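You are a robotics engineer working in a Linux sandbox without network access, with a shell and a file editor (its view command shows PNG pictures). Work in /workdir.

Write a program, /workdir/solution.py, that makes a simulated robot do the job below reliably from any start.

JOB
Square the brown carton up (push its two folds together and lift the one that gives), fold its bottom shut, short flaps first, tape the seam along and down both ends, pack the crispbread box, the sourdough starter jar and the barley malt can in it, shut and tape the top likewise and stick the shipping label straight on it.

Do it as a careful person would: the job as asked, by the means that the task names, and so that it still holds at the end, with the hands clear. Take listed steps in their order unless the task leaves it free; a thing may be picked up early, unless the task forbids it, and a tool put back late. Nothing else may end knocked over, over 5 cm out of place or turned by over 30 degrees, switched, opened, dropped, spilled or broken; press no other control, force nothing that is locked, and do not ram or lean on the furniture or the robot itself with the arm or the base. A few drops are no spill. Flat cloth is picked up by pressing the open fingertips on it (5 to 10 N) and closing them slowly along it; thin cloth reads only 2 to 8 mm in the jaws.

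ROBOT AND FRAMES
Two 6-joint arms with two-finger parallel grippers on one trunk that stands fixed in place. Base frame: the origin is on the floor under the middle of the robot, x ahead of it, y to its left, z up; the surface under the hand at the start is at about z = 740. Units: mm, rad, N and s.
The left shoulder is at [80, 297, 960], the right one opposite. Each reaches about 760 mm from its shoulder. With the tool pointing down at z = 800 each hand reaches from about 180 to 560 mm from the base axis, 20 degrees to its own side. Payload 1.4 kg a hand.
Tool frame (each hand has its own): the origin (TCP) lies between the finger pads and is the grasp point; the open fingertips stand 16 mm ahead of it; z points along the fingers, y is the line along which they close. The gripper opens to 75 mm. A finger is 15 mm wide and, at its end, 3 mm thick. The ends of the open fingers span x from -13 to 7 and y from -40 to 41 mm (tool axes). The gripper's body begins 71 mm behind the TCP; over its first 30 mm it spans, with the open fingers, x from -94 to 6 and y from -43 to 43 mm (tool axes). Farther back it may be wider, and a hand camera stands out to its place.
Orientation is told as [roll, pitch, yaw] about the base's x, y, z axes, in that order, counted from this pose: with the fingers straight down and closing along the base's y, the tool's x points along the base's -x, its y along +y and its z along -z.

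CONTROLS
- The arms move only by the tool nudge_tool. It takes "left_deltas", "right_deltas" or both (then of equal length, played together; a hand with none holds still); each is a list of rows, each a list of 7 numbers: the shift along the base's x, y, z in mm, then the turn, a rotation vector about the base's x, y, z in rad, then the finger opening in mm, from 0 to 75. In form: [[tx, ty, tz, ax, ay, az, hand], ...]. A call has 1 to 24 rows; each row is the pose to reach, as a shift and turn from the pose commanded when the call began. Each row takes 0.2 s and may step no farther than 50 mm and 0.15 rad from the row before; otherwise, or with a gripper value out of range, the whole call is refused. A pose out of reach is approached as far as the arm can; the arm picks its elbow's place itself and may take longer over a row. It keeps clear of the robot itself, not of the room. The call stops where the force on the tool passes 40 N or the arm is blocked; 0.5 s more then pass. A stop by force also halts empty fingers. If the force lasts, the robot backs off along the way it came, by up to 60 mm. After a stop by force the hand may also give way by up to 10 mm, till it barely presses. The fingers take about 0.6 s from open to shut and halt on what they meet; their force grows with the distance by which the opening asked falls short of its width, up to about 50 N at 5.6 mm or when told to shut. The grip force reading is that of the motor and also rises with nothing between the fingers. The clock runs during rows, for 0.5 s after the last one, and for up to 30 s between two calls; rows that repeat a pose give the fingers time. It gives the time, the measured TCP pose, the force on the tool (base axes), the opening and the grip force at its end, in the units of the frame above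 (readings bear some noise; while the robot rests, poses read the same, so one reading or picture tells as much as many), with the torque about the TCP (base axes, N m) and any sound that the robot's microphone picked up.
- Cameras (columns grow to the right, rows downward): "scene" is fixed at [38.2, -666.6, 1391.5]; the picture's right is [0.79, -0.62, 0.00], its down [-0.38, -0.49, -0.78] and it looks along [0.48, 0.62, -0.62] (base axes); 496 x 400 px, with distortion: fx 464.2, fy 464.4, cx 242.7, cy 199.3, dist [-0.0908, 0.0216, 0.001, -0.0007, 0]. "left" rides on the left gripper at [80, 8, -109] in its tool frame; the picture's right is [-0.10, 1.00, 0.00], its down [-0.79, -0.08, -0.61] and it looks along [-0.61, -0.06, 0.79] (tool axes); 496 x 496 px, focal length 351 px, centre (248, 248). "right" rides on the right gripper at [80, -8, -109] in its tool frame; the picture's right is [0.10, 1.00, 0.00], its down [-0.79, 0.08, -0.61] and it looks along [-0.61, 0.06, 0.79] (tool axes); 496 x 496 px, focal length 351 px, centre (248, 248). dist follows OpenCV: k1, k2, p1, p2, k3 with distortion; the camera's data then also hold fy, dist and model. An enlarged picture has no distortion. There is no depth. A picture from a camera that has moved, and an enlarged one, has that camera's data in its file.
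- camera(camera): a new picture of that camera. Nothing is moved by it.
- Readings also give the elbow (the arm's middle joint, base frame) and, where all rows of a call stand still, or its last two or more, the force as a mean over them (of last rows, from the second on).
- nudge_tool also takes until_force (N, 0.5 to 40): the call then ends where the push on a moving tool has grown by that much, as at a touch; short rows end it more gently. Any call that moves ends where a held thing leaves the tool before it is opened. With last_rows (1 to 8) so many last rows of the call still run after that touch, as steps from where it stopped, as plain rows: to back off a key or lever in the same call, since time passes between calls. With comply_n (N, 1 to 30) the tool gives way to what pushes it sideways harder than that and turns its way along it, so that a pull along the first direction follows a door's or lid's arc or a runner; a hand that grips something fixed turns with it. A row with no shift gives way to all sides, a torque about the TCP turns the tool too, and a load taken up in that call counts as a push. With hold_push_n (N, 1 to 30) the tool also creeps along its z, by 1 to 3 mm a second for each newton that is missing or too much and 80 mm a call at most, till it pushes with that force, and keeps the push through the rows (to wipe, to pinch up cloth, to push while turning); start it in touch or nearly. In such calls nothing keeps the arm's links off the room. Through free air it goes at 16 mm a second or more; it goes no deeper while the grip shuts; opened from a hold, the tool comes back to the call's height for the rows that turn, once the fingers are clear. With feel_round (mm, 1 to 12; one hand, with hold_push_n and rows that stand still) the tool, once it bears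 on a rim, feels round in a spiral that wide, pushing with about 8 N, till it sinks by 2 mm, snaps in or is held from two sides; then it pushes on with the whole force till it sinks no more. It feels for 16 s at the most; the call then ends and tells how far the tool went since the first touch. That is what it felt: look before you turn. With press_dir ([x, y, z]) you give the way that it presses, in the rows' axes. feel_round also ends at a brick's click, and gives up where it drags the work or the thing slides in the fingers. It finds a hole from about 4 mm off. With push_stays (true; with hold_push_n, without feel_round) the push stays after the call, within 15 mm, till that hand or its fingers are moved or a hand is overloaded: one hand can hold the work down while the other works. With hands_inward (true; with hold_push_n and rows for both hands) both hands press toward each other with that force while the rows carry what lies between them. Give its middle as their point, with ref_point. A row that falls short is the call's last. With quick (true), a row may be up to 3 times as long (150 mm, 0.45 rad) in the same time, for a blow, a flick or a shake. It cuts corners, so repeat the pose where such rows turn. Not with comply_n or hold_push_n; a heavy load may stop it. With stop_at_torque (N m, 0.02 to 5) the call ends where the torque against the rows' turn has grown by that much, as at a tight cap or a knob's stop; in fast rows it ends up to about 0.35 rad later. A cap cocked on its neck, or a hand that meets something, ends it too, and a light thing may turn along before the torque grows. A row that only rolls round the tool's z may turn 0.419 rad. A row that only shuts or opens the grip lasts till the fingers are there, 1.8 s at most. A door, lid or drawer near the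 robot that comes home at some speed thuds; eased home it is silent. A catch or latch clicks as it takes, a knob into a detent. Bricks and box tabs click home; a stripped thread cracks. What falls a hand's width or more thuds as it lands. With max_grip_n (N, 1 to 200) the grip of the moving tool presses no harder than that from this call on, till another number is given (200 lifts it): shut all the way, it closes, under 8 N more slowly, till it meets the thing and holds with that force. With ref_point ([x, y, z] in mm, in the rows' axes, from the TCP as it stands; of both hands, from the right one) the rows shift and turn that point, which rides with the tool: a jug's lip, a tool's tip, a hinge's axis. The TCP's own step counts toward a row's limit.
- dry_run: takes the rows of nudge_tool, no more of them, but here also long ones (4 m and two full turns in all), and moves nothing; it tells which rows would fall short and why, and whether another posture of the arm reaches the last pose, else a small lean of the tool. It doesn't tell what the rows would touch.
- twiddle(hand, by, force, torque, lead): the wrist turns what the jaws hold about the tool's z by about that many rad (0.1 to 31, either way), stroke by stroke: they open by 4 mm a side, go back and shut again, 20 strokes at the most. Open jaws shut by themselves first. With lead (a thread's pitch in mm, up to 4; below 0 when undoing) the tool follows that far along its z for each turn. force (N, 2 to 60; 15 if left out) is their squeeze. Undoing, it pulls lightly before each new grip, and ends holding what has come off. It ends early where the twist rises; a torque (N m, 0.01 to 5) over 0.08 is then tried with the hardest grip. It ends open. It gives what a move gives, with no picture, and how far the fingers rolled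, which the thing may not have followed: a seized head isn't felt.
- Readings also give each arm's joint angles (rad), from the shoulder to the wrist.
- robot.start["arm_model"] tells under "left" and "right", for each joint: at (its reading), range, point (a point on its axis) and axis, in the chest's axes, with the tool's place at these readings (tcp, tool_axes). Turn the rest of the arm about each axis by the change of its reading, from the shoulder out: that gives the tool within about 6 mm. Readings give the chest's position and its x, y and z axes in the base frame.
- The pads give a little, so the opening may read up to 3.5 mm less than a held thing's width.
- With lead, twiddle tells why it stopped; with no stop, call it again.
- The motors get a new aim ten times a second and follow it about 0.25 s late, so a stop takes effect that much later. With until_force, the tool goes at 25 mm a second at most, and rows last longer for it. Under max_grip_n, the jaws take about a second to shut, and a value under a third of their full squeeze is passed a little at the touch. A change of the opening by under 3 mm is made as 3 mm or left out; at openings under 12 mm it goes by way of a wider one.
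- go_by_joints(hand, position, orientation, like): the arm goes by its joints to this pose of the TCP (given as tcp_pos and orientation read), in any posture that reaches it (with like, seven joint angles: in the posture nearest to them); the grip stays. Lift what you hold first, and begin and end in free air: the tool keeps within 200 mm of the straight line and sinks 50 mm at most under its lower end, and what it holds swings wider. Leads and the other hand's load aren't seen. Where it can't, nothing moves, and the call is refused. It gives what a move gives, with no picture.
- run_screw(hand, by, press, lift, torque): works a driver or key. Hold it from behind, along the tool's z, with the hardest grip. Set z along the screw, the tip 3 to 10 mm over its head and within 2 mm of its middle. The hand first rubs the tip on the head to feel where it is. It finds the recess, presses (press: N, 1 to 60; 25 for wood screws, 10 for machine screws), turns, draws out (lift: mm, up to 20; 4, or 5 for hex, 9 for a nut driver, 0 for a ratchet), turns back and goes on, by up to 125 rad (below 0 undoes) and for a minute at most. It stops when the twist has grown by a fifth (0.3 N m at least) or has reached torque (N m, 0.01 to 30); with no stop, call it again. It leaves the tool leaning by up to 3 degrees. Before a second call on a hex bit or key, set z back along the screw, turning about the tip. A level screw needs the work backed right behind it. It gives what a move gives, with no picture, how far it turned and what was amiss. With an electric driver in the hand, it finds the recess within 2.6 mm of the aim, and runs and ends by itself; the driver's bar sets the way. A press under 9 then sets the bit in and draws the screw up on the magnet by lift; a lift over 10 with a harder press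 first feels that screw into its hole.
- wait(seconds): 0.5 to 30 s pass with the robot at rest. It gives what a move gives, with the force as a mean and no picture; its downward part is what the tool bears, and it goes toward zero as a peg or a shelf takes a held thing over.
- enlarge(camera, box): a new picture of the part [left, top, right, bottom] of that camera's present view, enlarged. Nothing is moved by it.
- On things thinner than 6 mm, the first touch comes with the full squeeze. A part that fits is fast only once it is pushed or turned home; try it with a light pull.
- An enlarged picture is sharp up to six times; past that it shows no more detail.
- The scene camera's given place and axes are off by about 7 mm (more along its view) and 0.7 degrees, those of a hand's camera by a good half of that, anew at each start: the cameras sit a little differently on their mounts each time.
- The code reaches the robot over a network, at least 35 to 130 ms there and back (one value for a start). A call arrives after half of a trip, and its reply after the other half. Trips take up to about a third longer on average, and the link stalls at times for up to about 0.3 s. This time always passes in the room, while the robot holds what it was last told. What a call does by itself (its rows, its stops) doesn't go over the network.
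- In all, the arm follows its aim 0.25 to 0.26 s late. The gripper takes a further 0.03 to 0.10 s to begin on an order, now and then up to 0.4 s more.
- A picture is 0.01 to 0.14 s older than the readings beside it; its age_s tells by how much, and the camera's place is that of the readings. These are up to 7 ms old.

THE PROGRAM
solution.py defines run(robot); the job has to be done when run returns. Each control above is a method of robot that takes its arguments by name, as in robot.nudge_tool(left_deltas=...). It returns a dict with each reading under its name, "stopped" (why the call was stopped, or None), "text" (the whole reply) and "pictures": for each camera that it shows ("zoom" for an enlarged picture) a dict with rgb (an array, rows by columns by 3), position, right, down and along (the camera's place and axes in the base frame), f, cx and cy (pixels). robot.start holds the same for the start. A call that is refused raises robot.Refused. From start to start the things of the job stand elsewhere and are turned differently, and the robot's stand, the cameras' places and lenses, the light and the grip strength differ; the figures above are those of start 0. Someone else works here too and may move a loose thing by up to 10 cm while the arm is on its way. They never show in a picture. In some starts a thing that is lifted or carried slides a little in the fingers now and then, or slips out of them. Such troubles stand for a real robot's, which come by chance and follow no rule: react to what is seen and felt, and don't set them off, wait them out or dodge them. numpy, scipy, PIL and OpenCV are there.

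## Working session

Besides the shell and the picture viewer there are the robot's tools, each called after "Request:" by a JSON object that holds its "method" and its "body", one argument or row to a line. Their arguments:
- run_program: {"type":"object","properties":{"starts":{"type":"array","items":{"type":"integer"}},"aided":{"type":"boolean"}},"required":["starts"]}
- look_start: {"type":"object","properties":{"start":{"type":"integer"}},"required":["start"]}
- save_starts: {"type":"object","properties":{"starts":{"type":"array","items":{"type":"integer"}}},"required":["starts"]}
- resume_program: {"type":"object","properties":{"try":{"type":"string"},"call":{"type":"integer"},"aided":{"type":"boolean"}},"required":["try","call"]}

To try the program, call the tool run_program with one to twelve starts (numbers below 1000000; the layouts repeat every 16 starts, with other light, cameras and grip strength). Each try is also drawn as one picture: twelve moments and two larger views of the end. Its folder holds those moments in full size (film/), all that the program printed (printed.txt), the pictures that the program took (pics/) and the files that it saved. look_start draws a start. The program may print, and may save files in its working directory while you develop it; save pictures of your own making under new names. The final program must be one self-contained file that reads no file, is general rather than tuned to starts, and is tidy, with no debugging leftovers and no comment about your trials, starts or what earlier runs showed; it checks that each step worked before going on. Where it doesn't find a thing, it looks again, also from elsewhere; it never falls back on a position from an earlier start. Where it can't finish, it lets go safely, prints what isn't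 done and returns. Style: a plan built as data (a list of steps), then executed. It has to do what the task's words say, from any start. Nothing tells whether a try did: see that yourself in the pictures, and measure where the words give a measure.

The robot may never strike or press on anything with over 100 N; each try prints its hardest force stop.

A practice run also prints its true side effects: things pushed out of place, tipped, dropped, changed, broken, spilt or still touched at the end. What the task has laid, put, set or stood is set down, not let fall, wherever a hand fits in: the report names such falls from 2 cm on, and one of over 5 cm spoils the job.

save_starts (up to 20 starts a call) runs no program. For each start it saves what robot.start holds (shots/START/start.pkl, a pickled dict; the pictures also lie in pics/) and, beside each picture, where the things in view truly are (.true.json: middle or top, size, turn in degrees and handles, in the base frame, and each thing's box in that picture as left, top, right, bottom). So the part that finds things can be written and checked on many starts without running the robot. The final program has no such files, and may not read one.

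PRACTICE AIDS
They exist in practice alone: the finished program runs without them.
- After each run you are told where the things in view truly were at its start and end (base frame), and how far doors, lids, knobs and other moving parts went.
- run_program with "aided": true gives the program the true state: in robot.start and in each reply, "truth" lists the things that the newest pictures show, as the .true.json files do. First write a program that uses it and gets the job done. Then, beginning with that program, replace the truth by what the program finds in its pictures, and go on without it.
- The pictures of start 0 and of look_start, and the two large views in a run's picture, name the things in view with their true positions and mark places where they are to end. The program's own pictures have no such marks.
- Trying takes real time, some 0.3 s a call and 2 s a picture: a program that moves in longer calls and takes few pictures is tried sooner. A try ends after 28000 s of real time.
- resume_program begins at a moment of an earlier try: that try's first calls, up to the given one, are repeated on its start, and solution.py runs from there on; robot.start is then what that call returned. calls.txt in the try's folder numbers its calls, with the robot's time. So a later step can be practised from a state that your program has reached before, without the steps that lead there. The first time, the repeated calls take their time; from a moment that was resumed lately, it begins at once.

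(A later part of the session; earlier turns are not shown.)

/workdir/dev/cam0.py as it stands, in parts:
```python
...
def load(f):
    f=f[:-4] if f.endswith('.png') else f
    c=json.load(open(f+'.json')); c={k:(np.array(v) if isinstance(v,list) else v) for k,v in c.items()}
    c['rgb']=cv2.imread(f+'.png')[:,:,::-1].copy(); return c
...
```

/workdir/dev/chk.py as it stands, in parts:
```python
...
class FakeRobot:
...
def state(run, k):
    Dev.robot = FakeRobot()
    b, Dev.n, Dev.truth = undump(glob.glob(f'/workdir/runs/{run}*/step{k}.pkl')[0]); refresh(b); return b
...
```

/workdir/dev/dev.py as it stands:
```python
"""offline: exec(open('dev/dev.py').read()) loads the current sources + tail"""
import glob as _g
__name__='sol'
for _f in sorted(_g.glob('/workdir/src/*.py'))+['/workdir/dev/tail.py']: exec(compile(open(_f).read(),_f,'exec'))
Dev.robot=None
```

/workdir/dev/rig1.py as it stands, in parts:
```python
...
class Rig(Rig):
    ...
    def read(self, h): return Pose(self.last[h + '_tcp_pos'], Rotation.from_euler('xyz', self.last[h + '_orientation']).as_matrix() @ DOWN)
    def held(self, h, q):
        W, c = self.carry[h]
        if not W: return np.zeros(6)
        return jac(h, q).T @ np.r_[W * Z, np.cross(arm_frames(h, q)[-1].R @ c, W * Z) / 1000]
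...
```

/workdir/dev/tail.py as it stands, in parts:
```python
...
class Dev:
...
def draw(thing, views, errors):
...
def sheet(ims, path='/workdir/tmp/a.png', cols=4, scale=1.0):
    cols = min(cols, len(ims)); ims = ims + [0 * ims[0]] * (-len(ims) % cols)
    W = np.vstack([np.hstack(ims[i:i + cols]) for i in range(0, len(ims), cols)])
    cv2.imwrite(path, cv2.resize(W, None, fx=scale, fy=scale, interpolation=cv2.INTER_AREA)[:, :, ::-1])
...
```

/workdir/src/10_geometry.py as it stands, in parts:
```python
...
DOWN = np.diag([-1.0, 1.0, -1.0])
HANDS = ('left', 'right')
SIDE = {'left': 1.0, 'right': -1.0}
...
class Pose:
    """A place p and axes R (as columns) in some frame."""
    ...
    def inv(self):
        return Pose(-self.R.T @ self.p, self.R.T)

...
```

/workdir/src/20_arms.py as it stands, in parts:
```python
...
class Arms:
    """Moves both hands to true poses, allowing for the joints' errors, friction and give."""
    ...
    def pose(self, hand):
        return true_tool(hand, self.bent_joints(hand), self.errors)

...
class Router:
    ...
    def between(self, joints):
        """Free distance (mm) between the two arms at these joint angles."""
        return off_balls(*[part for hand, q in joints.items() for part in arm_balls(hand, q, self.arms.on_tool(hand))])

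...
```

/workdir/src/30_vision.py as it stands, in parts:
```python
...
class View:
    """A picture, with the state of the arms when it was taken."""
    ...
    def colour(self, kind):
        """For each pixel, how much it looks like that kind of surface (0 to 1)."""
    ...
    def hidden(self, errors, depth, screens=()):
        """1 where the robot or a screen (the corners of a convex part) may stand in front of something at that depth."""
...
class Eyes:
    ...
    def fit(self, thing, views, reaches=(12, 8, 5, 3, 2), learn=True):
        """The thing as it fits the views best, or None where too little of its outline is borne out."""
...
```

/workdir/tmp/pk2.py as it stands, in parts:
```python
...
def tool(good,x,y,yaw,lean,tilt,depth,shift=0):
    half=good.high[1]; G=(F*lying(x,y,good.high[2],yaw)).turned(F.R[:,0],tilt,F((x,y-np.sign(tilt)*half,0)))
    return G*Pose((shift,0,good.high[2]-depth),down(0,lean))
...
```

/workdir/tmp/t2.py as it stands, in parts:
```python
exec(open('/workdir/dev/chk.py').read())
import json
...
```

```bash
cd /workdir; rm -f tmp/a.png; python3 - <<'E'
import cv2,numpy as np
a=cv2.imread('runs/100_start27/see268.jpg'); b=cv2.imread('runs/100_start30/see332.jpg')
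cv2.imwrite('tmp/a.png',np.vstack([a,b]))
E
grep -n "in left\|in right" runs/0{88,89,90}_start*/log.txt | cut -c1-260 | awk '{print $1,$2,$3,$(NF-16),$(NF-15),$(NF-14),$(NF-13),$(NF-12),$(NF-11),$(NF-10),$(NF-9)}' | head -60
```

```text
runs/088_start5/log.txt:113:[195] in right [-103.3 -18.3 2.2] change [2.4 0.0 -0.3] [-0.0
runs/088_start5/log.txt:116:[203] in right [-102.7 -18.3 2.4] change [0.9 0.0 0.2] [0.0
runs/088_start5/log.txt:126:[215] in left [-49.5 -18.3 2.1] change [-0.7 -0.0 -0.9] [-0.0
runs/088_start5/log.txt:150:[251] in left [-49.5 -18.3 0.5] change [-0.2 0.0 0.7] [-0.0
runs/088_start5/log.txt:159:[264] in right [-103.4 -18.3 2.2] change [0.4 0.0 -1.2] [-0.0
runs/088_start5/log.txt:315:[470] in right [-100.8 -18.3 2.1] change [1.9 0.0 -0.6] [-0.0
runs/088_start5/log.txt:318:[478] in right [-99.4 -18.3 0.5] change [1.2 -0.0 -0.7] [0.0
runs/088_start5/log.txt:330:[492] in left [-43.7 -18.3 4.7] change [-0.9 0.0 -3.5] [-0.0
runs/088_start5/log.txt:365:[540] in left [-43.8 -18.3 3.8] change [0.3 -0.0 -5.7] [0.0
runs/088_start5/log.txt:373:[552] in right [-104.5 -18.3 -0.9] change [0.1 0.0 -2.2] [0.0
runs/088_start6/log.txt:135:[200] in right [-103.4 -18.3 3.8] change [4.7 0.0 3.3] [0.0
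runs/088_start6/log.txt:138:[208] in right [-105.1 -18.3 3.1] change [-1.4 -0.0 0.8] [-0.0
runs/088_start6/log.txt:149:[221] in left [-49.0 -18.3 -1.6] change [-1.9 0.0 3.5] [0.0
runs/088_start6/log.txt:176:[260] in left [-57.4 -18.3 -1.9] change [8.0 0.0 2.8] [0.0
runs/088_start6/log.txt:184:[272] in right [-104.9 -18.3 7.4] change [6.6 0.0 11.1] [-0.0
runs/089_start5/log.txt:123:[451] in right [-99.0 -18.3 2.5] change [3.3 0.0 -0.4] [-0.0
runs/089_start5/log.txt:126:[459] in right [-101.9 -18.3 3.0] change [2.0 0.0 6.8] [0.0
runs/089_start5/log.txt:136:[471] in left [-49.5 -18.3 3.1] change [-1.1 0.0 -1.3] [-0.0
runs/089_start5/log.txt:162:[507] in left [-49.8 -18.3 -0.7] change [-0.3 -0.0 2.9] [-0.0
runs/089_start5/log.txt:170:[519] in right [-102.1 -18.3 1.8] change [0.5 0.0 -1.4] [0.0
runs/090_start28/log.txt:121:[199] in right [-106.4 -18.3 4.5] change [2.4 0.0 6.2] [0.0
runs/090_start28/log.txt:124:[207] in right [-106.5 -18.3 1.0] change [-0.0 -0.0 -0.1] [-0.0
runs/090_start28/log.txt:134:[220] in left [-47.2 -18.3 -1.7] change [-2.5 0.0 3.8] [-0.0
runs/090_start28/log.txt:160:[266] in left [-45.7 -18.3 -0.5] change [-1.2 0.0 -1.2] [0.0
runs/090_start28/log.txt:168:[279] in right [-106.1 -18.3 2.1] change [-1.0 0.0 1.8] [0.0
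runs/090_start28/log.txt:272:[432] in right [-103.3 -18.3 3.7] change [2.0 -0.0 3.1] [0.0
runs/090_start28/log.txt:275:[440] in right [-104.0 -18.3 2.7] change [1.5 0.0 2.9] [0.0
runs/090_start28/log.txt:287:[455] in left [-48.7 -18.3 -0.6] change [-2.0 0.0 2.9] [0.0
runs/090_start28/log.txt:312:[504] in left [-47.1 -18.3 -1.5] change [-1.8 0.0 0.8] [0.0
runs/090_start28/log.txt:322:[519] in right [-105.3 -18.3 2.6] change [-0.8 0.0 0.8] [-0.0
```

View /workdir/tmp/a.png

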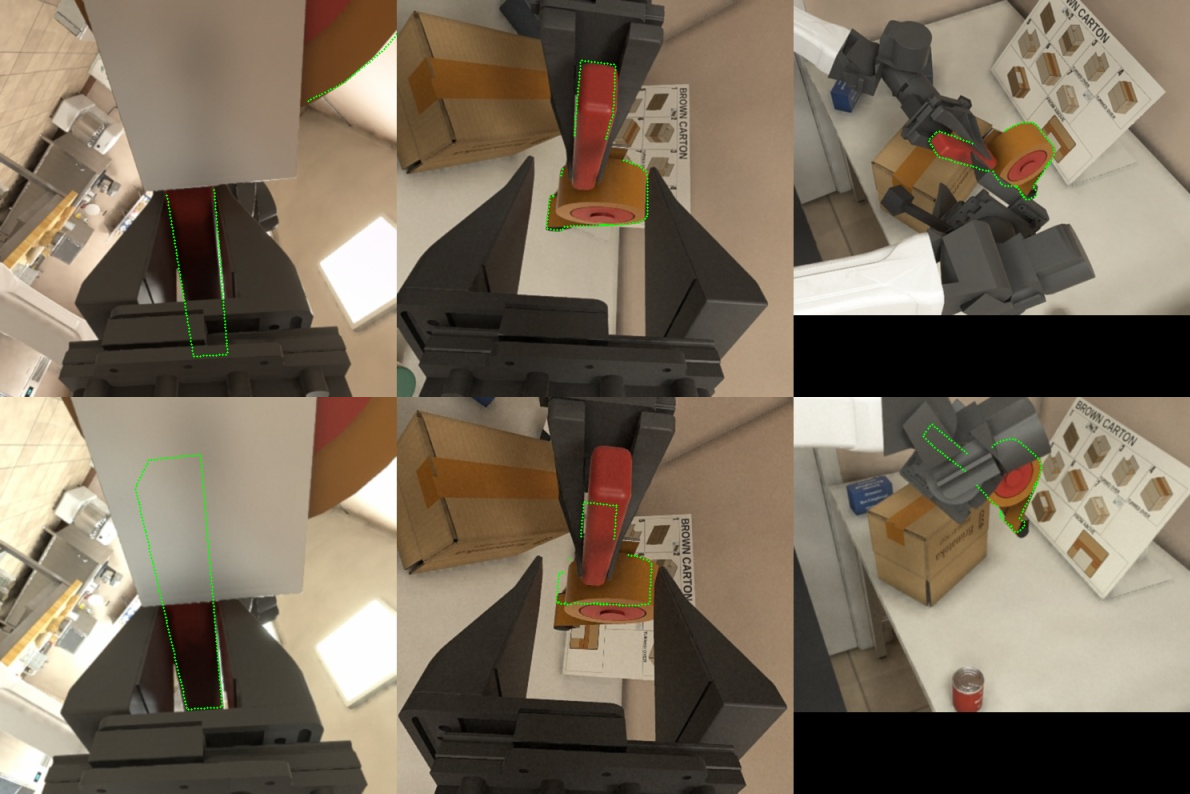

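```bash
cd /workdir; cat src/30_vision.py
```

```text
# ---------------------------------------------------------------- pictures

FINGER = np.vstack([box_corners((-12, -2, 15), (7, 6, 19)), box_corners((-30, -2, -56), (8, 25, -50)),
                    box_corners((-82, -2, -71), (8, 30, -66))])


def band(inner, outer):
    """A filter that takes the mean between two radii, on a grid of 10 mm."""
    radius = np.hypot(*np.mgrid[-110:111:10, -110:111:10])
    inside = (inner <= radius) & (radius < outer)
    return inside / inside.sum()


RING = band(45, 68) - 0.7 * band(0, 30) - 0.4 * band(85, 110)


def ramp(values, none, full):
    return np.clip((values - none) / (full - none), 0, 1)


def sample(image, uv, outside=0.0):
    """Values of a picture at places (..., 2)."""
    flat = (uv.reshape(-1, 2) - 0.5).astype(np.float32)
    flat = np.pad(flat, ((0, 256 - len(flat) % 256), (0, 0))).reshape(-1, 256, 2)
    values = cv2.remap(image, flat, None, cv2.INTER_LINEAR, borderValue=outside)
    return values.reshape(-1, *image.shape[2:])[:uv.size // 2].reshape(uv.shape[:-1] + image.shape[2:])


class View:
    """A picture, with the state of the arms when it was taken."""

    def __init__(self, arms, camera, picture, whites):
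        self.camera = camera
        self.rgb = cv2.GaussianBlur(np.asarray(picture['rgb'], np.float32), (0, 0), 0.7) + 4
        self.size = vec(*self.rgb.shape[1::-1])
        self.focal, self.centre = picture['f'], vec(picture['cx'], picture['cy'])
        left, _, right = np.linalg.svd(np.column_stack([picture[k] for k in ('right', 'down', 'along')]))
        self.told = Pose(picture['position'], left @ right)
        self.joints = {hand: arms.bent_joints(hand) for hand in HANDS}
        self.gaps = {hand: arms.opening(hand) for hand in HANDS}
        self.shake = np.zeros(6) + 1e-6
        if camera in HANDS:
            self.told = arms.reading(camera).inv() * self.told
            self.shake = vec(0.7, 0.7, 0.7, 0.002, 0.002, 0.002) * (1 + norm(arms.goal[camera].force) / 3)
        self.whites, self.maps, self.brightness = whites, {}, None
        self.add_white(self.eye(arms.errors))

    def add_white(self, eye):
        """The table's colour, where enough of it shows, goes to this camera's list."""
        spots = np.array([(x, y, TABLE) for x in range(330, 640, 8) for y in range(-420, 420, 8)])
        colours = sample(self.rgb, self.pixels(eye, spots)[0], math.nan)
        colours = colours[np.isfinite(colours[:, 0]) & (colours[:, 1] > 70)]
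        if len(colours) > 150:
            blue = colours[:, 2]
            white = np.median(colours[(blue >= np.percentile(blue, 65)) & (blue <= np.percentile(blue, 90))], 0)
            if white[0] < 1.55 * white[2]:
                self.whites.setdefault(self.camera, []).append(white)
                self.brightness = white[1]

    def eye(self, errors):
        """The camera's true pose."""
        own = errors[ERROR_SLOT[self.camera]]
        if self.camera == 'scene':
            return displaced(self.told, own)
        return true_tool(self.camera, self.joints[self.camera], errors) * displaced(self.told, own[12:])

    def eye_by_errors(self, errors):
        """How the camera shifts and turns with each unknown error."""
        change = np.zeros((6, len(errors)))
        if self.camera == 'scene':
            change[:, ERROR_SLOT['scene']] = np.eye(6)
        else:
            q = self.joints[self.camera] + errors[ERROR_SLOT[self.camera]][:6]
            place, by_foot = footing(self.camera, errors).inv()(self.eye(errors).p), np.eye(6)
            by_foot[:3, 3:] = -skew(place - FOOT[self.camera])
            change[:, ERROR_SLOT[self.camera]] = np.hstack(
                [jacobian(self.camera, q, place), by_foot, np.kron(np.eye(2), tool_at(self.camera, q).R)])
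        return change

    def pixels(self, eye, points):
        seen = eye.inv()(points)
        return self.centre + self.focal * seen[..., :2] / np.maximum(seen[..., 2:], 1.0), seen[..., 2]

    def colour(self, kind):
        """For each pixel, how much it looks like that kind of surface (0 to 1)."""
        if not self.maps:
            white = np.median(self.whites.get(self.camera, [vec(205, 192, 174)]), 0)
            white = white * (self.brightness or white[1]) / white[1]
            red, green, blue = np.moveaxis(np.log(self.rgb / white).astype(np.float32), 2, 0)
            u, v, light = red - green, green - blue, np.exp(green)
            warm, off = (0.48 * u + 0.875 * v) / 0.33, np.abs(0.875 * u - 0.48 * v)
            plain = ramp(np.hypot(u, v), 0.24, 0.14)
            self.maps = {
                'card': ramp(warm, 0.15, 0.9) * ramp(off, 0.25, 0.15) * ramp(light, 0.08, 0.16),
                'orange': ramp(warm, 0.7, 1.9) * ramp(off, 0.4, 0.25),
                'red': ramp(u - 0.5 * v, 0.12, 0.65),
                'green': ramp(-u, 0.06, 0.33) * ramp(v, -0.08, 0.0),
                'blue': ramp(-v - 0.3 * u, 0.12, 0.4),
                'dark': plain * ramp(light, 0.7, 0.45),
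                'pale': ramp(light, 0.45, 0.85) * ramp(np.hypot(u, v), 0.26, 0.12),
                'light': light}
        return self.maps[kind]

    def hidden(self, errors, depth, screens=()):
        """1 where the robot or a screen (the corners of a convex part) may stand in front of something at that depth."""
        eye, mask = self.eye(errors), np.zeros(self.rgb.shape[:2], np.float32)
        for corners in screens:
            uv, far = self.pixels(eye, corners)
            if far.min() > 20 and far.mean() < depth:
                cv2.fillConvexPoly(mask, cv2.convexHull(uv.astype(np.int32)), 1.0)
        for hand in HANDS:
            if hand == self.camera:
                mask[int(0.73 * len(mask)):] = 1
                for side in (1, -1):
                    finger = (FINGER + self.gaps[hand] / 2 * Y) * (1, side, 1)
                    uv = self.pixels(eye, true_tool(hand, self.joints[hand], errors)(finger))[0]
                    cv2.fillConvexPoly(mask, cv2.convexHull(uv.astype(np.int32)), 1.0)
            else:
                q = self.joints[hand] + errors[ERROR_SLOT[hand]][:6]
                middles, radii = arm_balls(hand, q, hand_balls(hand, self.gaps[hand]))
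                for uv, far, radius in zip(*self.pixels(eye, footing(hand, errors)(middles)), radii):
                    if radius < far < depth + 100:
                        cv2.circle(mask, tuple(int(k) for k in uv), int(self.focal * (radius + 3) / far), 1.0, -1)
        return mask


class Outline:
    """Spots along the outline of convex parts in a view: each lies on the edge between two corners.

    A 'blank' part only hides the outline of others; a 'pale' one is drawn on top of them.
    """

    def __init__(self, view, eye, parts, spacing):
        corners = np.vstack([corners for _, corners in parts])
        uv, depth = view.pixels(eye, corners)
        cover = np.zeros(view.rgb.shape[:2], np.float32)
        spots, first = [np.zeros((0, 6))], 0
        for number, (_, own) in enumerate(parts):
            index, first = np.arange(first, first + len(own)), first + len(own)
            if depth[index].min() < 20:
                continue
            ring = index[cv2.convexHull(uv[index].astype(np.float32), returnPoints=False)[:, 0]]
            cv2.fillConvexPoly(cover, np.round(16 * (uv[ring] - 0.5)).astype(np.int32), 1.0, shift=4)
            sides = uv[np.roll(ring, -1)] - uv[ring]
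            lengths = np.linalg.norm(sides, axis=1) + 1e-9
            along = np.arange(spacing / 2, lengths.sum(), spacing)
            side = np.searchsorted(np.cumsum(lengths), along)
            share = 1 - (np.cumsum(lengths)[side] - along) / lengths[side]
            outward = sides[side, ::-1] * (1, -1) / lengths[side, None]
            spots.append(np.column_stack([ring[side], np.roll(ring, -1)[side], share, outward, 0 * side + number]))
        spots = np.vstack(spots)
        start, end, share = spots[:, 0].astype(int), spots[:, 1].astype(int), spots[:, 2]
        self.uv = uv[start] + share[:, None] * (uv[end] - uv[start])
        kinds = np.array([kind for kind, _ in parts])[spots[:, 5].astype(int)]
        covered = np.maximum(*(sample(cover, self.uv + k * spots[:, 3:5]) for k in (2.0, 4.0)))
        keep = ((covered < 0.3) | (kinds == 'pale')) & (kinds != 'blank')
        share = share * depth[start] / (share * depth[start] + (1 - share) * depth[end])
        self.start, self.end, self.share, self.uv = start[keep], end[keep], share[keep, None], self.uv[keep]
        self.outward, self.kinds, self.depth = spots[keep, 3:5], kinds[keep], float(np.mean(depth))

    def points(self, corners):
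        return corners[self.start] + self.share * (corners[self.end] - corners[self.start])

    def measure(self, view, hidden, reach):
        """Where the colour ends along each spot's normal: the pixel, whether it was found, whether it could be."""
        width = max(6, int(reach))
        offsets = np.arange(-2 * math.ceil(reach) - width, 2 * math.ceil(reach) + width + 1) / 2
        places = self.uv[:, None] + offsets[:, None] * self.outward[:, None]
        profile = np.zeros(places.shape[:2])
        for kind in set(self.kinds):
            profile[self.kinds == kind] = sample(view.colour(kind), places[self.kinds == kind])
        sums = [np.cumsum(values, 1) for values in (profile, sample(hidden, places, 1.0))]
        inner, outer = sums[0][:, width:-width] - sums[0][:, :-2 * width], sums[0][:, 2 * width:] - sums[0][:, width:-width]
        blind = sums[1][:, 2 * width:] - sums[1][:, :-2 * width] > 0.5
        middles = offsets[width:-width] + 0.25
        step = (inner - outer) / width
        best = np.argmax(np.where(blind, -1, step) - 0.15 * np.abs(middles) / reach, 1)
        rows, at = np.arange(len(best)), np.clip(best, 1, len(middles) - 2)
        before, here, after = (step[rows, at + k] for k in (-1, 0, 1))
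        found = (here > 0.4) & ~blind[rows, at] & (at == best)
        fine = np.clip(0.25 * (after - before) / np.maximum(2 * here - before - after, 1e-3), -0.5, 0.5)
        return self.uv + (middles[at] + fine)[:, None] * self.outward, found, ~blind[:, len(middles) // 2] | found


class Eyes:
    """Finds things by their outlines, and learns the arms' and cameras' errors while it does."""

    def __init__(self, arms, things):
        self.arms, self.things = arms, things
        self.scene = {k: v for k, v in arms.robot.start['pictures']['scene'].items() if k != 'rgb'}
        self.frame = arms.robot.start['pictures']['scene']['rgb'].shape[1::-1]
        self.whites = {}

    def hand_view(self, hand):
        return View(self.arms, hand, self.arms.call('camera', camera=hand)['pictures'][hand], self.whites)

    def scene_view(self, point, width):
        """The scene camera's view of a patch that wide round a point."""
        seen = [np.dot(point - vec(*self.scene['position']), self.scene[k]) for k in ('right', 'down', 'along')]
        size = np.minimum(self.scene['f'] * width / seen[2], self.frame)
        middle = vec(self.scene['cx'], self.scene['cy']) + self.scene['f'] * vec(*seen[:2]) / seen[2]
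        corner = np.clip(middle - size / 2, 0, self.frame - size)
        reply = self.arms.call('enlarge', camera='scene', box=[int(k) for k in (*corner, *(corner + size))])
        return View(self.arms, 'scene', reply['pictures']['zoom'], self.whites)

    def screens(self, thing):
        """The parts of other things that are high enough to hide some of this one."""
        lowest = min(corners[:, 2].min() for _, corners in thing.parts())
        return [corners for other in self.things.values() if other.name != thing.name
                for _, corners in other.parts() if corners[:, 2].max() > lowest + 15]

    def patches(self, thing, views, taken):
        """The thing moved to the places where most of its colour shows, outside the taken blocks."""
        (kind, corners), framing = thing.parts()[0], 'pale' in dict(thing.parts())
        height = corners[:, 2].max() if framing else corners[:, 2].mean()
        grid = np.array([[(x, y, height) for y in range(-620, 621, 10)] for x in range(220, 860, 10)])
        shade = np.nan_to_num(self.shade(views, grid, kind))
        for other in taken:
            shade *= off_block(grid[..., None, :], 0, *other) > 10
        shade = cv2.filter2D(shade, -1, RING) if framing else cv2.GaussianBlur(shade, (0, 0), min(6.0, thing.girth / 120))
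        for _ in range(4):
            place = grid[np.unravel_index(np.argmax(shade), shade.shape)]
            shade[np.linalg.norm(grid - place, axis=-1) < 90] = -1
            yield thing.moved(Pose(level(place, thing.pose.p[2]), thing.pose.R))

    def search(self, thing, views, span, turns, step):
        """The thing shifted over the table and turned to where its outline fits best."""
        ticks = np.arange(-span, span + 1, step)
        shifts = np.array([(x, y, 0.0) for x in ticks for y in ticks])
        scores = np.zeros((len(turns), len(shifts)))
        for view in views:
            eye, soft = view.eye(self.arms.errors), {}
            depth = float(view.pixels(eye, thing.pose.p)[1])
            if depth < 60:
                continue
            width = max(2.0, 0.8 * step * view.focal / depth)
            shown = 1 - view.hidden(self.arms.errors, depth, self.screens(thing))
            for row, angle in zip(scores, turns):
                parts = thing.moved(thing.pose.turned(Z, angle)).parts()
                outline = Outline(view, eye, parts, max(width, thing.girth / 70 * view.focal / depth))
                uv = view.pixels(eye, shifts[:, None] + outline.points(np.vstack([c for _, c in parts])))[0]
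                for kind in set(outline.kinds):
                    if kind not in soft:
                        soft[kind] = cv2.GaussianBlur((view.colour(kind) - 0.5) * shown, (0, 0), width / 2)
                    own = outline.kinds == kind
                    inner, outer = (sample(soft[kind], uv[:, own] + k * width * outline.outward[own]) for k in (-1, 1))
                    row += np.minimum(inner, -outer).clip(-0.15, None).sum(1) / len(own)
        angle, shift = np.unravel_index(np.argmax(scores), scores.shape)
        return thing.moved(thing.pose.turned(Z, turns[angle]).shifted(shifts[shift]))

    def fit(self, thing, views, reaches=(12, 8, 5, 3, 2), learn=True):
        """The thing as it fits the views best, or None where too little of its outline is borne out."""
        own, known = len(thing.spread), len(self.arms.errors)
        x = np.zeros(own + known + 6 * len(views))
        prior = np.diag(np.concatenate([thing.spread, np.ones(known)] + [view.shake for view in views]) ** -2.0)
        prior[own:own + known, own:own + known] = np.linalg.inv(self.arms.doubt)
        hidden = {}

        def corners_at(values):
            return np.vstack([corners for _, corners in thing.varied(values).parts()])

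        for reach in reaches:
            errors, corners = self.arms.errors + x[own:own + known], corners_at(x[:own])
            parts = thing.varied(x[:own]).parts()
            by_own = np.stack([(corners_at(x[:own] + 0.01 * e) - corners) / 0.01 for e in np.eye(own)], -1)
            sights, could = [], 0
            for number, view in enumerate(views):
                slot = slice(own + known + 6 * number, own + known + 6 * number + 6)
                eye = view.eye(errors)
                eye = Pose(eye.p + x[slot][:3], from_rotvec(x[slot][3:]) @ eye.R)
                outline = Outline(view, eye, parts, 5.0)
                if not len(outline.uv) or outline.depth < 60:
                    continue
                if number not in hidden:
                    hidden[number] = view.hidden(errors, outline.depth, self.screens(thing))
                scale = view.focal / outline.depth
                pixels, found, visible = outline.measure(view, hidden[number], max(2.0, reach * scale))
                points = outline.points(corners)
                uv, depth = view.pixels(eye, points)
                slant = np.sum((uv - view.centre) * outline.outward, 1) / view.focal
                pull = np.column_stack([outline.outward, -slant]) @ eye.R.T * (view.focal / depth[:, None])
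                by_eye = np.hstack([-pull, np.cross(pull, points - eye.p)])
                rows = np.zeros((len(uv), len(x)))
                moves = by_own[outline.start] + outline.share[..., None] * (by_own[outline.end] - by_own[outline.start])
                rows[:, :own] = np.einsum('nk,nkp->np', pull, moves)
                rows[:, own:own + known], rows[:, slot] = by_eye @ view.eye_by_errors(errors), by_eye
                noise = max(0.7, 0.6 * scale, reach * scale / 4)
                sights.append(np.column_stack([rows, np.sum((pixels - uv) * outline.outward, 1)])[found] / noise)
                could += visible.sum()
            sights = np.vstack(sights + [np.zeros((0, len(x) + 1))])
            rows, misses, change = sights[:, :-1], sights[:, -1], np.zeros(len(x))
            for softness in (9, 4, 2, 1.5, 1.5):
                weights = 0.15 / (1 + (misses - rows @ change) ** 2 / softness)
                knowledge = prior + rows.T @ (weights[:, None] * rows)
                change = np.linalg.solve(knowledge, rows.T @ (weights * misses) - prior @ x)
            x += change
        borne_out = np.sum(np.abs(misses - rows @ change) < 2.5)
        doubt = np.linalg.inv(knowledge)
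        fitted = thing.varied(x[:own])
        fitted.match, fitted.doubt = borne_out / max(could, 1), np.sqrt(np.diag(doubt)[:own])
        if borne_out < 20 or fitted.match < thing.least_match:
            return None
        if learn:
            self.arms.errors = self.arms.errors + x[own:own + known]
            self.arms.doubt = doubt[own:own + known, own:own + known] + np.diag((0.01 * ERROR_SIZE) ** 2)
        return fitted

    def shade(self, views, points, kind):
        """How much each point looks like that kind of surface, as a mean over the views that show it."""
        total, count = np.zeros(points.shape[:-1]), np.zeros(points.shape[:-1])
        for view in views:
            eye = view.eye(self.arms.errors)
            uv, depth = view.pixels(eye, points)
            shown = (depth > 60) & (sample(view.hidden(self.arms.errors, depth.mean()), uv, 1.0) < 0.5)
            total, count = total + shown * sample(view.colour(kind), uv), count + shown
        return np.where(count > 0, total / np.maximum(count, 1), math.nan)
```

```bash
cd /workdir; sed -n 1,68p src/40_things.py; awk '/== recover after call 271/,0' runs/100_start27/log.txt | cut -c1-200 | head -24; awk '/== recover after call 335/,0' runs/100_start30/log.txt | cut -c1-200 | grep -v "would meet" | head -40
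```

```text
# ---------------------------------------------------------------- the things

class Thing:
    """A rigid thing on the table: coloured convex parts and the box that bounds it, in its own axes."""

    least_match = 0.45
    plane = np.eye(3)

    def __init__(self, name, shapes, low, high, period, balls=(), weight=0.0, handle=None, squeeze=20):
        self.name, self.shapes, self.low, self.high = name, shapes, vec(*low), vec(*high)
        self.period, self.round_one = period, period == 0
        self.balls, self.weight, self.squeeze, self.kind = np.array(balls, float), weight, squeeze, self
        self.grip_y, self.width = handle or (0.0, 2 * self.high[1])
        self.girth = 2 * float(np.sum(self.high[:2] - self.low[:2]))
        self.spread = vec(30, 30, 0.01 if self.round_one else 15)
        self.pose = Pose((0, 0, TABLE - self.low[2]))

    def moved(self, pose):
        twin = object.__new__(type(self))
        twin.__dict__.update(self.__dict__, pose=pose)
        return twin

    def varied(self, values):
        return self.moved(self.pose.turned(self.plane[:, 2], values[2]).shifted(self.plane[:, :2] @ values[:2]))

    def toppled(self):
        """The thing fallen over about its y."""
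        twin = self.moved(Pose(level(self.pose.p, TABLE + self.high[0]), turn(Y, 90)))
        twin.period, twin.spread = 360, vec(30, 30, 15)
        return twin

    @property
    def upright(self):
        return self.pose.R[2, 2] > 0.9

    def between(self, tool):
        """The thing, given in tool axes, as it may lie between the jaws of a tool with that pose."""
        twin = self.moved(tool * self.pose)
        twin.plane, twin.spread, twin.least_match = tool.R[:, [2, 0, 1]], vec(12, 12, 8), 0.25
        return twin

    def parts(self):
        return [(kind, self.pose(corners)) for kind, corners in self.shapes]

    def block(self):
        return block(self.pose, self.low, self.high)

    def blocks(self):
        return [self.block()]

    def footprint(self):
        """Points round the box that bounds it, just above the table."""
        pose, half = self.block()
        corners = pose(CORNERS * half)
        return np.array([level(a + share * (b - a), TABLE + 5) for a, b in itertools.combinations(corners, 2)
                         for share in (0, 0.25, 0.5, 0.75, 1)])


JAR = Thing('sourdough starter jar', [('green', drum_corners((0, 0), 27, 24, 36))],
            (-27, -27, -36), (27, 27, 36), 0, [(0, 0, z, 29) for z in (-12, 14)], 1.5)
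CAN = Thing('barley malt can', [('red', drum_corners((0, 0), 26, -33, 33)), ('blank', drum_corners((0, 0), 28, 33, 41))],
            (-26, -26, -35), (26, 26, 35), 0, [(0, 0, z, 28) for z in (-12, 14)], 1.5)
CRISPBREAD, FLAT_CRISPBREAD = (
    Thing('crispbread box', [('blue', box_corners(-half, half))], -half, half, 180,
          [(x, (half[1] - 24) * side, (half[2] - 21) * side, 28) for x in (-33, 0, 33) for side in (-1, 1)], 1.0)
    for half in (vec(55, 24, 33), vec(55, 33, 24)))
== recover after call 271
[272]  l tip=[441.7 -156.9 1090.0] e=[0.9 0.4 0.4] eR=[-0.1 -0.2 0.0] F=[-5.0 3.4 -6.0] gap=21.5
[273]  l tip=[440.7 -150.1 1107.1] e=[0.2 7.0 -79.8] eR=[9.7 5.9 -0.4] F=[-11.2 9.1 -20.4] gap=21.5
[274]  r tip=[421.5 -128.6 1150.1] e=[1.4 -0.7 15.1] eR=[2.0 -1.2 0.5] F=[-1.0 -2.0 3.1] gap=46.6
[275]  r tip=[422.1 -128.8 1153.1] e=[1.8 -1.0 18.0] eR=[2.3 -1.7 0.4] F=[1.1 -0.2 1.4] gap=75.1
[276]  r tip=[396.4 -177.0 1191.7] e=[0.9 1.4 0.5] eR=[-0.3 -0.4 -0.3] F=[-3.0 4.2 -3.2] gap=75.1
  [277] >> right hand out of reach, approached as far as the arm can: row 21 (row 21: the arm would meet the other arm; short by 7.0 mm and 0.07 rad)
  [278] >> right hand out of reach, approached as far as the arm can: row 1 (row 1: the arm would meet the other arm; short by 6.0 mm and 0.07 rad)
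  [279] >> right hand out of reach, approached as far as the arm can: row 1 (row 1: the arm would meet the other arm; short by 9.0 mm and 0.105 rad)
  [280] >> right hand out of reach, approached as far as the arm can: row 1 (row 1: the arm would meet the other arm; short by 7.0 mm and 0.105 rad)
  [281] >> right hand out of reach, approached as far as the arm can: row 1 (row 1: the arm would meet the other arm; short by 9.0 mm and 0.122 rad)
  [282] >> right hand out of reach, approached as far as the arm can: row 1 (row 1: the arm would meet the other arm; short by 8.0 mm and 0.105 rad)
  [283] >> right hand out of reach, approached as far as the arm can: row 1 (row 1: the arm would meet the other arm; short by 9.0 mm and 0.122 rad)
Could not put the tape gun back after the bottom: the arms cannot go that way.
== recover after call 283
  [284] >> left hand out of reach, approached as far as the arm can: row 1 (row 1: the arm would meet the other arm; short by 28.0 mm and 0.07 rad)
  [284] >> stopped in row 2 (left hand): the arm was blocked (hand on the other arm); the commanded pose is now the measured one
  [285] >> left hand out of reach, approached as far as the arm can: row 4 (row 4: the arm would meet the other arm; short by 20.0 mm and 0.052 rad)
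  [285] >> stopped in row 4 (left hand): the arm was blocked; the commanded pose is now the measured one
[285]  l tip=[431.3 -108.3 1049.8] e=[0.5 -0.5 2.2] eR=[-0.3 -0.4 -0.1] F=[0.3 0.6 -2.5] gap=21.8
Could not put the tape gun back after the bottom: stopped in row 4 (left hand): the arm was blocked.
== step 99 after call 285 clock 482.1 real 939 END FAILED
== recover after call 335
[336]  l tip=[435.6 -159.3 1092.8] e=[0.2 0.2 -0.2] eR=[0.1 -0.1 -0.1] F=[-0.1 0.0 -2.2] gap=21.6
[337]  l tip=[429.8 -155.3 1112.8] e=[-5.3 4.1 -77.9] eR=[8.5 8.3 -0.9] F=[-13.1 8.3 -20.1] gap=21.6
[338]  r tip=[426.1 -135.5 1140.5] e=[0.6 -1.7 16.1] eR=[1.1 -1.3 -0.4] F=[2.8 0.5 2.3] gap=38.1
[339]  r tip=[426.0 -136.1 1142.2] e=[0.4 -2.3 17.7] eR=[1.0 -2.3 -0.1] F=[0.8 1.3 -0.4] gap=73.3
[340]  r tip=[410.5 -188.9 1173.8] e=[2.3 0.5 0.0] eR=[-0.2 -0.1 -0.1] F=[-3.1 3.8 -2.3] gap=73.2
Could not put the tape gun back after the bottom: the arms cannot go that way.
== recover after call 348
[351]  l tip=[437.6 -163.1 1167.2] e=[0.1 0.2 1.0] eR=[-0.1 -0.0 -0.0] F=[-0.3 0.0 -5.4] gap=21.8
[355]  l tip=[438.9 -161.2 1231.8] e=[1.4 2.1 15.3] eR=[-1.6 -3.0 -0.1] F=[-7.6 5.0 -9.5] gap=21.8
[361]  r tip=[375.4 -128.0 1017.4] e=[-2.0 -2.6 0.9] eR=[0.3 1.0 -0.7] F=[4.0 1.6 2.2] gap=73.2
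[362]  r tip=[369.5 -161.8 1064.3] e=[-0.1 -1.4 -0.3] eR=[0.5 0.6 -1.0] F=[-5.8 1.1 -3.5] gap=73.2
  [365] >> the right forearm leant on something, up to 11 N
  [366] >> the right forearm leant on something, up to 8 N
  [367] >> the right forearm leant on something, up to 8 N
  [368] >> the right forearm leant on something, up to 8 N
  [369] >> the right forearm leant on something, up to 8 N
  [370] >> the right forearm leant on something, up to 8 N
[372] see carton [446.9 32.0 865.7] yaw -149.0 fold 88 flaps [[90, 90, 90, 90], [0, 0, 0, 0]] | err [0.1 1.3 -0.3] 0.4deg fold 87 bb=90 fb=90 lb=94 rb=94 m=0.94 moved 2
   recovered; held {'left': 'tape gun'} packed set()
== step 9 after call 372 clock 598.2 real 1145 put the tape gun back after the bottom
  [373] >> the right forearm leant on something, up to 8 N
[377]  r tip=[236.9 -324.0 950.3] e=[-1.8 0.2 1.2] eR=[-0.2 0.3 -0.1] F=[4.0 0.9 2.7] gap=60.1
   fits [np.float64(0.29), np.float64(0.76), np.float64(0.45)]
[382] in left tape gun [464.1 -156.2 1100.1] yaw -27.1 | err [-1.9 0.8 -1.9] yaw -27.0 tilt 76 my tilt 75.7 grip at [-50.3 -18.3 1.9] change [-33.5 0.0 19.1] [-0.0 -20.0 -0.0] m=0.76 doubt [2.3 1.7 1.
[383]  r tip=[391.7 -116.2 1144.6] e=[1.2 -0.9 -0.5] eR=[-0.1 -0.0 -0.0] F=[1.1 -0.8 2.7] gap=60.1
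[384]  r tip=[392.6 -115.6 1145.6] e=[2.1 -0.3 0.4] eR=[0.0 -0.2 -0.1] F=[-1.0 -1.3 0.8] gap=51.8
[385]  r tip=[392.6 -115.5 1145.6] e=[2.1 -0.2 0.4] eR=[0.1 -0.2 -0.2] F=[-1.5 -0.9 2.9] gap=51.8
TROUBLE 9 Trouble('the fingers have missed the tape gun') hand_over:2041 < put_gun_back:2062
[385]  true [446.8 30.7 866.0] ex[-86 -51   0] ey[   0    0 -100] yaw -149.3 fold 87 bbf=90 fbf=90 lbf=94 rbf=94
Could not put the tape gun back after the bottom: the fingers have missed the tape gun.
== step 99 after call 385 clock 622.4 real 1198 END FAILED
```

```bash
cd /workdir; cat dev/chk.py; ls runs/100_start30/pics | grep "^33[0-2]"; python3 -c "
import json;print(json.load(open('runs/100_start30/pics/331_right.json')))" | cut -c1-900
```

```text
"""offline helpers: fake bench and stage checks"""
exec(open('/workdir/dev/dev.py').read())
class FakeRobot:
    start = pickle.load(open('/workdir/shots/4/start.pkl', 'rb'))
def fake(edge=300):
    b = Bench(FakeRobot()); b.edge = edge; b.ends = (-450, 450); b.site = vec(450, 0, TABLE); return b
def upside(psi, x=450, y=0, flaps=None):
    c = Carton().posed(Pose((x, y, 866), turn(Z, psi) @ np.column_stack([X, -Z, Y])), 90)
    if flaps is not None: c.flaps[BOTTOM] = flaps
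    return c
def upright(psi, x=450, y=0, flaps=None):
    c = Carton(); c.flaps[BOTTOM] = 90
    if flaps is not None: c.flaps[TOP] = flaps
    return c.posed(Pose((x, y, 794), turn(Z, psi) @ np.column_stack([X, Z, -Y])), 90)
def parts(b, hand, way, carton=None, other=None):
    q, room = joints_for(hand, way.pose); gap = way.gap if way.gap is not None else b.arms.gap[hand]
    on = b.arms.on_tool(hand, gap); m, r = arm_balls(hand, q, on); n = len(on)
    keep = np.ones(len(r), bool); keep[[0, 1, 6, 7]] = False
    c = min(off_block(m[keep], r[keep], *k) for k in carton.blocks()) if carton else 99
    room_b = min(off_block(m, r, *k) for k in b.blocks(['carton']))
    body = min(min(off_block(m[:n], r[:n], *k) for k in BODY), off_balls(m[:n], r[:n], m[n:n + 7], r[n:n + 7]))
    arm = 99 if other is None else off_balls(m, r, *arm_balls(OTHER[hand], joints_for(OTHER[hand], other.pose)[0], b.arms.on_tool(OTHER[hand], other.gap or 0)))
    return room, c, room_b, body, arm, q
def check(b, stages, cartons=None):
    last = {}
    for i, s in enumerate(stages):
        last.update(s); c = cartons[i] if isinstance(cartons, list) else cartons; out = []
        for h, w in s.items():
            p = parts(b, h, w, c, last.get(OTHER[h])); out.append('%s %s room %.2f box %.0f env %.0f body %.0f arm %.0f' % (h[0], w.pose(TIP).round().astype(int), *p[:5]))
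        print(i, ' | '.join(out))
def scores(b, hand, poses, carton, gap=0, blocks=None):
    """vectorised: room, box, env, body for many poses"""
    qr = [joints_for(hand, p) for p in poses]; q = np.array([a for a, _ in qr]); room = np.array([r for _, r in qr])
    on = b.arms.on_tool(hand, gap); m, r = arm_balls(hand, q, on); n = len(on)
    keep = np.ones(len(r), bool); keep[[0, 6]] = False
    box = np.min([off_block(m[:, keep], r[keep], *k) for k in carton.blocks()], 0) if carton else 99 + 0 * room
    env = np.min([off_block(m, r, *k) for k in b.blocks(['carton'])], 0)
    body = np.minimum(np.min([off_block(m[:, :n], r[:n], *k) for k in BODY], 0), off_balls(m[:, :n], r[:n], m[:, n:n + 7], r[n:n + 7]))
    return np.column_stack([room, box, env, body])
def best_axes(b, hand, stations, grid, gap=0, local=TIP, top=5, wb=3.0):
    """stations: (point, rotation applied to R0, carton)"""
    Rs = [down(*g) for g in grid]; S = None
    for point, Q, c in stations:
        s = scores(b, hand, [placed(point, Q @ R, local) for R in Rs], c, gap); S = s if S is None else np.minimum(S, s)
    val = np.min([S[:, 0] * 100, S[:, 1] * wb + 10, S[:, 2], S[:, 3] - 10], 0)
    return [(round(val[i]), tuple(grid[i]), S[i].round(2).tolist()) for i in np.argsort(-val)[:top]]
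def state(run, k):
    Dev.robot = FakeRobot()
    b, Dev.n, Dev.truth = undump(glob.glob(f'/workdir/runs/{run}*/step{k}.pkl')[0]); refresh(b); return b
def cmd_sep(b, stages):
    """separation of the arms at the commanded poses"""
    last = {}; out = []
    for s in stages:
        last.update(s)
        if len(last) < 2: continue
        B = []
        for h in HANDS:
            w = last[h]; q = b.arms.command_for(h, b.arms.joints(h, w.pose)[0], w, np.zeros(6)); B += list(arm_balls(h, q, b.arms.on_tool(h, w.gap or 0)))
        out.append(int(off_balls(*B)))
    return out
def still(stage): return {h: Way(w.pose, w.gap) for h, w in stage.items()}
def both_sep(b, stages): return list(map(min, zip(cmd_sep(b, stages), cmd_sep(b, [still(s) for s in stages]))))
import json
from PIL import Image
def views_at(run, k, n=3, back=0):
    """the bench at the start of step k and the last n pictures before it (arms must not have moved since)"""
    b = state(run, k); d = glob.glob(f'/workdir/runs/{run}*')[0]
    calls = [int(l.split()[0]) for l in open(d + '/calls.txt') if l.split()[-1] in ('camera', 'enlarge')]
    fs = [p for p in sorted(glob.glob(d + '/pics/*.png'), key=lambda p: int(os.path.basename(p).split('_')[0])) if not os.path.basename(p).startswith('000')]
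    got = [f for c, f in zip(calls[::-1], fs[::-1]) if c <= Dev.n][:n][::-1]; out = []
    for f in got:
        j = json.load(open(f[:-4] + '.json')); j['rgb'] = np.array(Image.open(f).convert('RGB')); cam = f[:-4].split('_')[-1]
        out.append(View(b.arms, 'scene' if cam == 'zoom' else cam, j, b.eyes.whites))
    Dev.arms = b.arms; Dev.sheets = False
    return b, outTraceback (most recent call last):
  File "<string>", line 2, in <module>
    import json;print(json.load(open('runs/100_start30/pics/331_right.json')))
                                ~~~~^^^^^^^^^^^^^^^^^^^^^^^^^^^^^^^^^^^^^^^^
FileNotFoundError: [Errno 2] No such file or directory: 'runs/100_start30/pics/331_right.json'
```

```bash
cd /workdir; cat >> dev/chk.py <<'E'
def views_of(run, k, last, n=3, gaps=None):
    """the bench of step k, with the hands where the n pictures up to call `last` were taken"""
    b = state(run, k); d = glob.glob(f'/workdir/runs/{run}*')[0]
    calls = [int(l.split()[0]) for l in open(d + '/calls.txt') if l.split()[-1] in ('camera', 'enlarge')]
    fs = [p for p in sorted(glob.glob(d + '/pics/*.png'), key=lambda p: int(os.path.basename(p).split('_')[0])) if not os.path.basename(p).startswith('000')]
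    got = [f for c, f in zip(calls[::-1], fs[::-1]) if c <= last][:n][::-1]; js = []
    for f in got:
        j = json.load(open(f[:-4] + '.json')); j['rgb'] = np.array(Image.open(f).convert('RGB')); cam = f[:-4].split('_')[-1]; js.append((cam, j))
        if cam in HANDS:
            s = SIDE[cam]; l, _, r = np.linalg.svd(np.column_stack([j[k] for k in ('right', 'down', 'along')])); C = Pose(j['position'], l @ r)
            a0 = Arms(FakeRobot()); mount = View(a0, cam, FakeRobot.start['pictures'][cam], {}).told
            T = C * mount.inv(); b.arms.reply = dict(b.arms.reply)
            b.arms.reply[cam + '_tcp_pos'] = T.p; b.arms.reply[cam + '_orientation'] = Rotation.from_matrix(T.R @ DOWN).as_euler('xyz')
            if gaps: b.arms.reply[cam + '_finger_gap'] = gaps[cam]
    Dev.arms = b.arms; Dev.sheets = False
    return b, [View(b.arms, 'scene' if c == 'zoom' else c, j, b.eyes.whites) for c, j in js]
E
cat > tmp/t1.py <<'E'
exec(open('/workdir/dev/chk.py').read())
b,vs=views_of('100_start30',9,332,3,{'left':21.8,'right':59.5})
th=b.held['left']; tool=b.arms.pose('left'); print(th.pose.inv().p, (tool*th.pose).p)
ims=draw(th.between(tool),vs,b.arms.errors)
for reaches in ((16,12,8,5,3,2),(8,5,3,2),(5,3,2)):
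  for use in ([0,1,2],[0,1],[1],[1,2]):
    r=b.eyes.fit(th.between(tool),[vs[i] for i in use],reaches,learn=False)
    print(reaches,use, r and ((tool.inv()*r.pose).inv().p, r.match))
ims+= [np.repeat((255*vs[i].colour(k)*(1-0.5*vs[i].hidden(b.arms.errors,d)))[...,None],3,2).astype(np.uint8)[:496,:496] for i,k,d in ((0,'red',100),(1,'red',230),(1,'orange',230))]
sheet(ims,cols=3,scale=0.8)
E
rm -f tmp/a.png; python3 tmp/t1.py
```

```text
[-52.5 -18.3   4.3] [ 486.5 -138.8 1070.4]
(16, 12, 8, 5, 3, 2) [0, 1, 2] (array([-50.6, -18.3,   4.1]), np.float64(0.42718446601941745))
(16, 12, 8, 5, 3, 2) [0, 1] (array([-50.5, -18.3,   4.2]), np.float64(0.34523809523809523))
(16, 12, 8, 5, 3, 2) [1] (array([-49.2, -18.3,   4.2]), np.float64(0.5348837209302325))
(16, 12, 8, 5, 3, 2) [1, 2] (array([-50.3, -18.3,   4.2]), np.float64(0.6455696202531646))
(8, 5, 3, 2) [0, 1, 2] (array([-50.6, -18.3,   4.1]), np.float64(0.42718446601941745))
(8, 5, 3, 2) [0, 1] (array([-50.5, -18.3,   4.3]), np.float64(0.34523809523809523))
(8, 5, 3, 2) [1] (array([-49.2, -18.3,   4.2]), np.float64(0.5348837209302325))
(8, 5, 3, 2) [1, 2] (array([-50.2, -18.3,   4.3]), np.float64(0.6410256410256411))
(5, 3, 2) [0, 1, 2] (array([-50.6, -18.3,   4.1]), np.float64(0.42718446601941745))
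(5, 3, 2) [0, 1] (array([-50.5, -18.3,   4.2]), np.float64(0.3411764705882353))
(5, 3, 2) [1] (array([-49.2, -18.3,   4.2]), np.float64(0.5454545454545454))
(5, 3, 2) [1, 2] (array([-50.2, -18.3,   4.3]), np.float64(0.6410256410256411))
```

View /workdir/tmp/a.png

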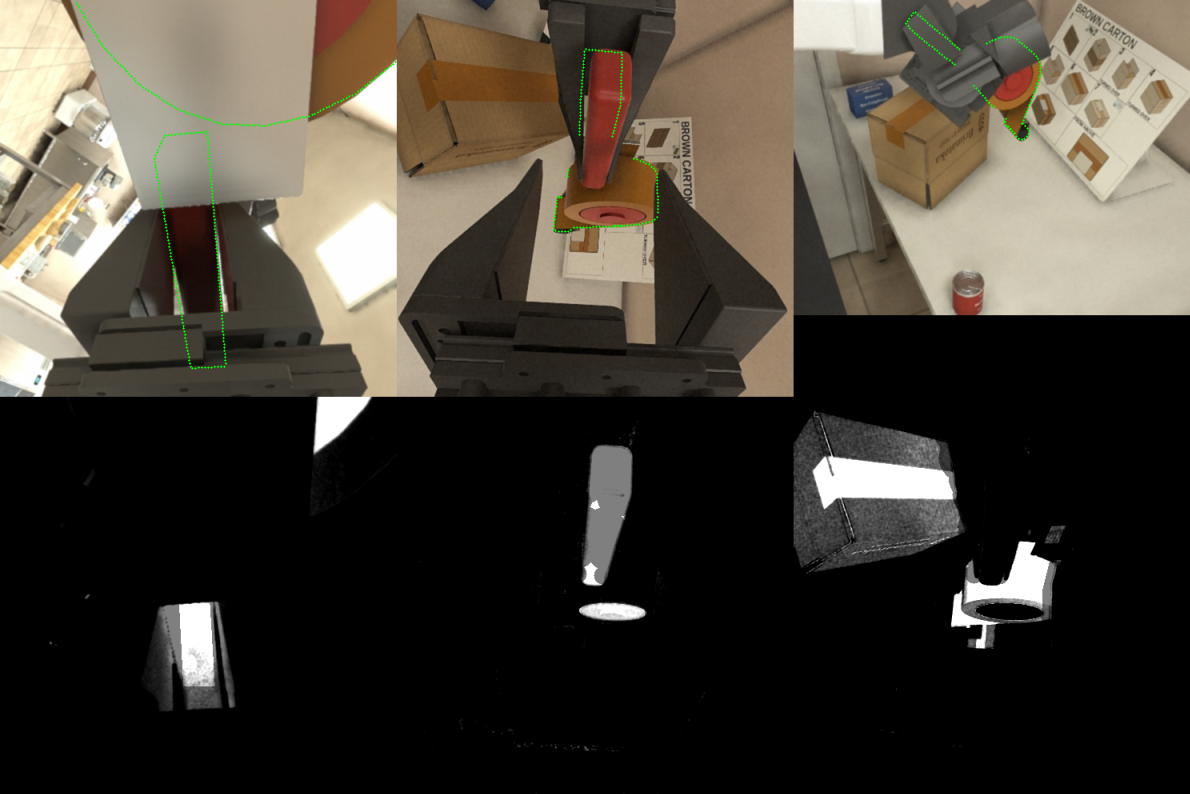

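```bash
cd /workdir; ls runs/100_start30/film; rm -f tmp/a.png; python3 - <<'E'
import cv2,glob,numpy as np
fs=sorted(glob.glob('runs/100_start30/film/*'))
for f in fs: print(f,cv2.imread(f).shape)
a=cv2.imread('runs/100_start30/film.png'); print(a.shape)
cv2.imwrite('tmp/a.png',a[a.shape[0]*5//10:])
E
```

```text
00_0s.png
01_27s.png
02_62s.png
03_88s.png
04_114s.png
05_146s.png
06_198s.png
07_249s.png
08_310s.png
09_394s.png
10_522s.png
11_622s.png
runs/100_start30/film/00_0s.png (400, 640, 3)
runs/100_start30/film/01_27s.png (400, 640, 3)
runs/100_start30/film/02_62s.png (400, 640, 3)
runs/100_start30/film/03_88s.png (400, 640, 3)
runs/100_start30/film/04_114s.png (400, 640, 3)
runs/100_start30/film/05_146s.png (400, 640, 3)
runs/100_start30/film/06_198s.png (400, 640, 3)
runs/100_start30/film/07_249s.png (400, 640, 3)
runs/100_start30/film/08_310s.png (400, 640, 3)
runs/100_start30/film/09_394s.png (400, 640, 3)
runs/100_start30/film/10_522s.png (400, 640, 3)
runs/100_start30/film/11_622s.png (400, 640, 3)
(1000, 1280, 3)
```

View /workdir/tmp/a.png

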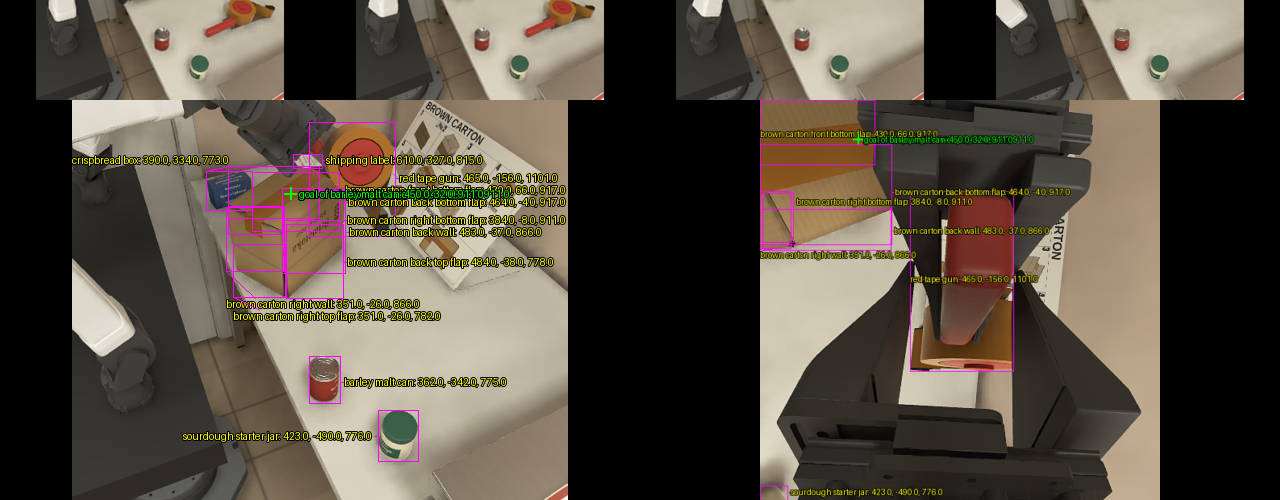

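```bash
cd /workdir; rm -f tmp/a.png; python3 - <<'E'
import cv2,glob,numpy as np
a=cv2.imread('runs/100_start30/film.png')[600:1000,760:1160]
b=cv2.imread('runs/100_start27/film.png')[600:1000,760:1160]
c=cv2.imread('runs/099_start26/see273.jpg')[:400,397:794]
c=cv2.resize(c,(400,400))
cv2.imwrite('tmp/a.png',cv2.resize(np.hstack([a,c]),None,fx=1.7,fy=1.7,interpolation=cv2.INTER_CUBIC))
E
```

```text
(no output)
```

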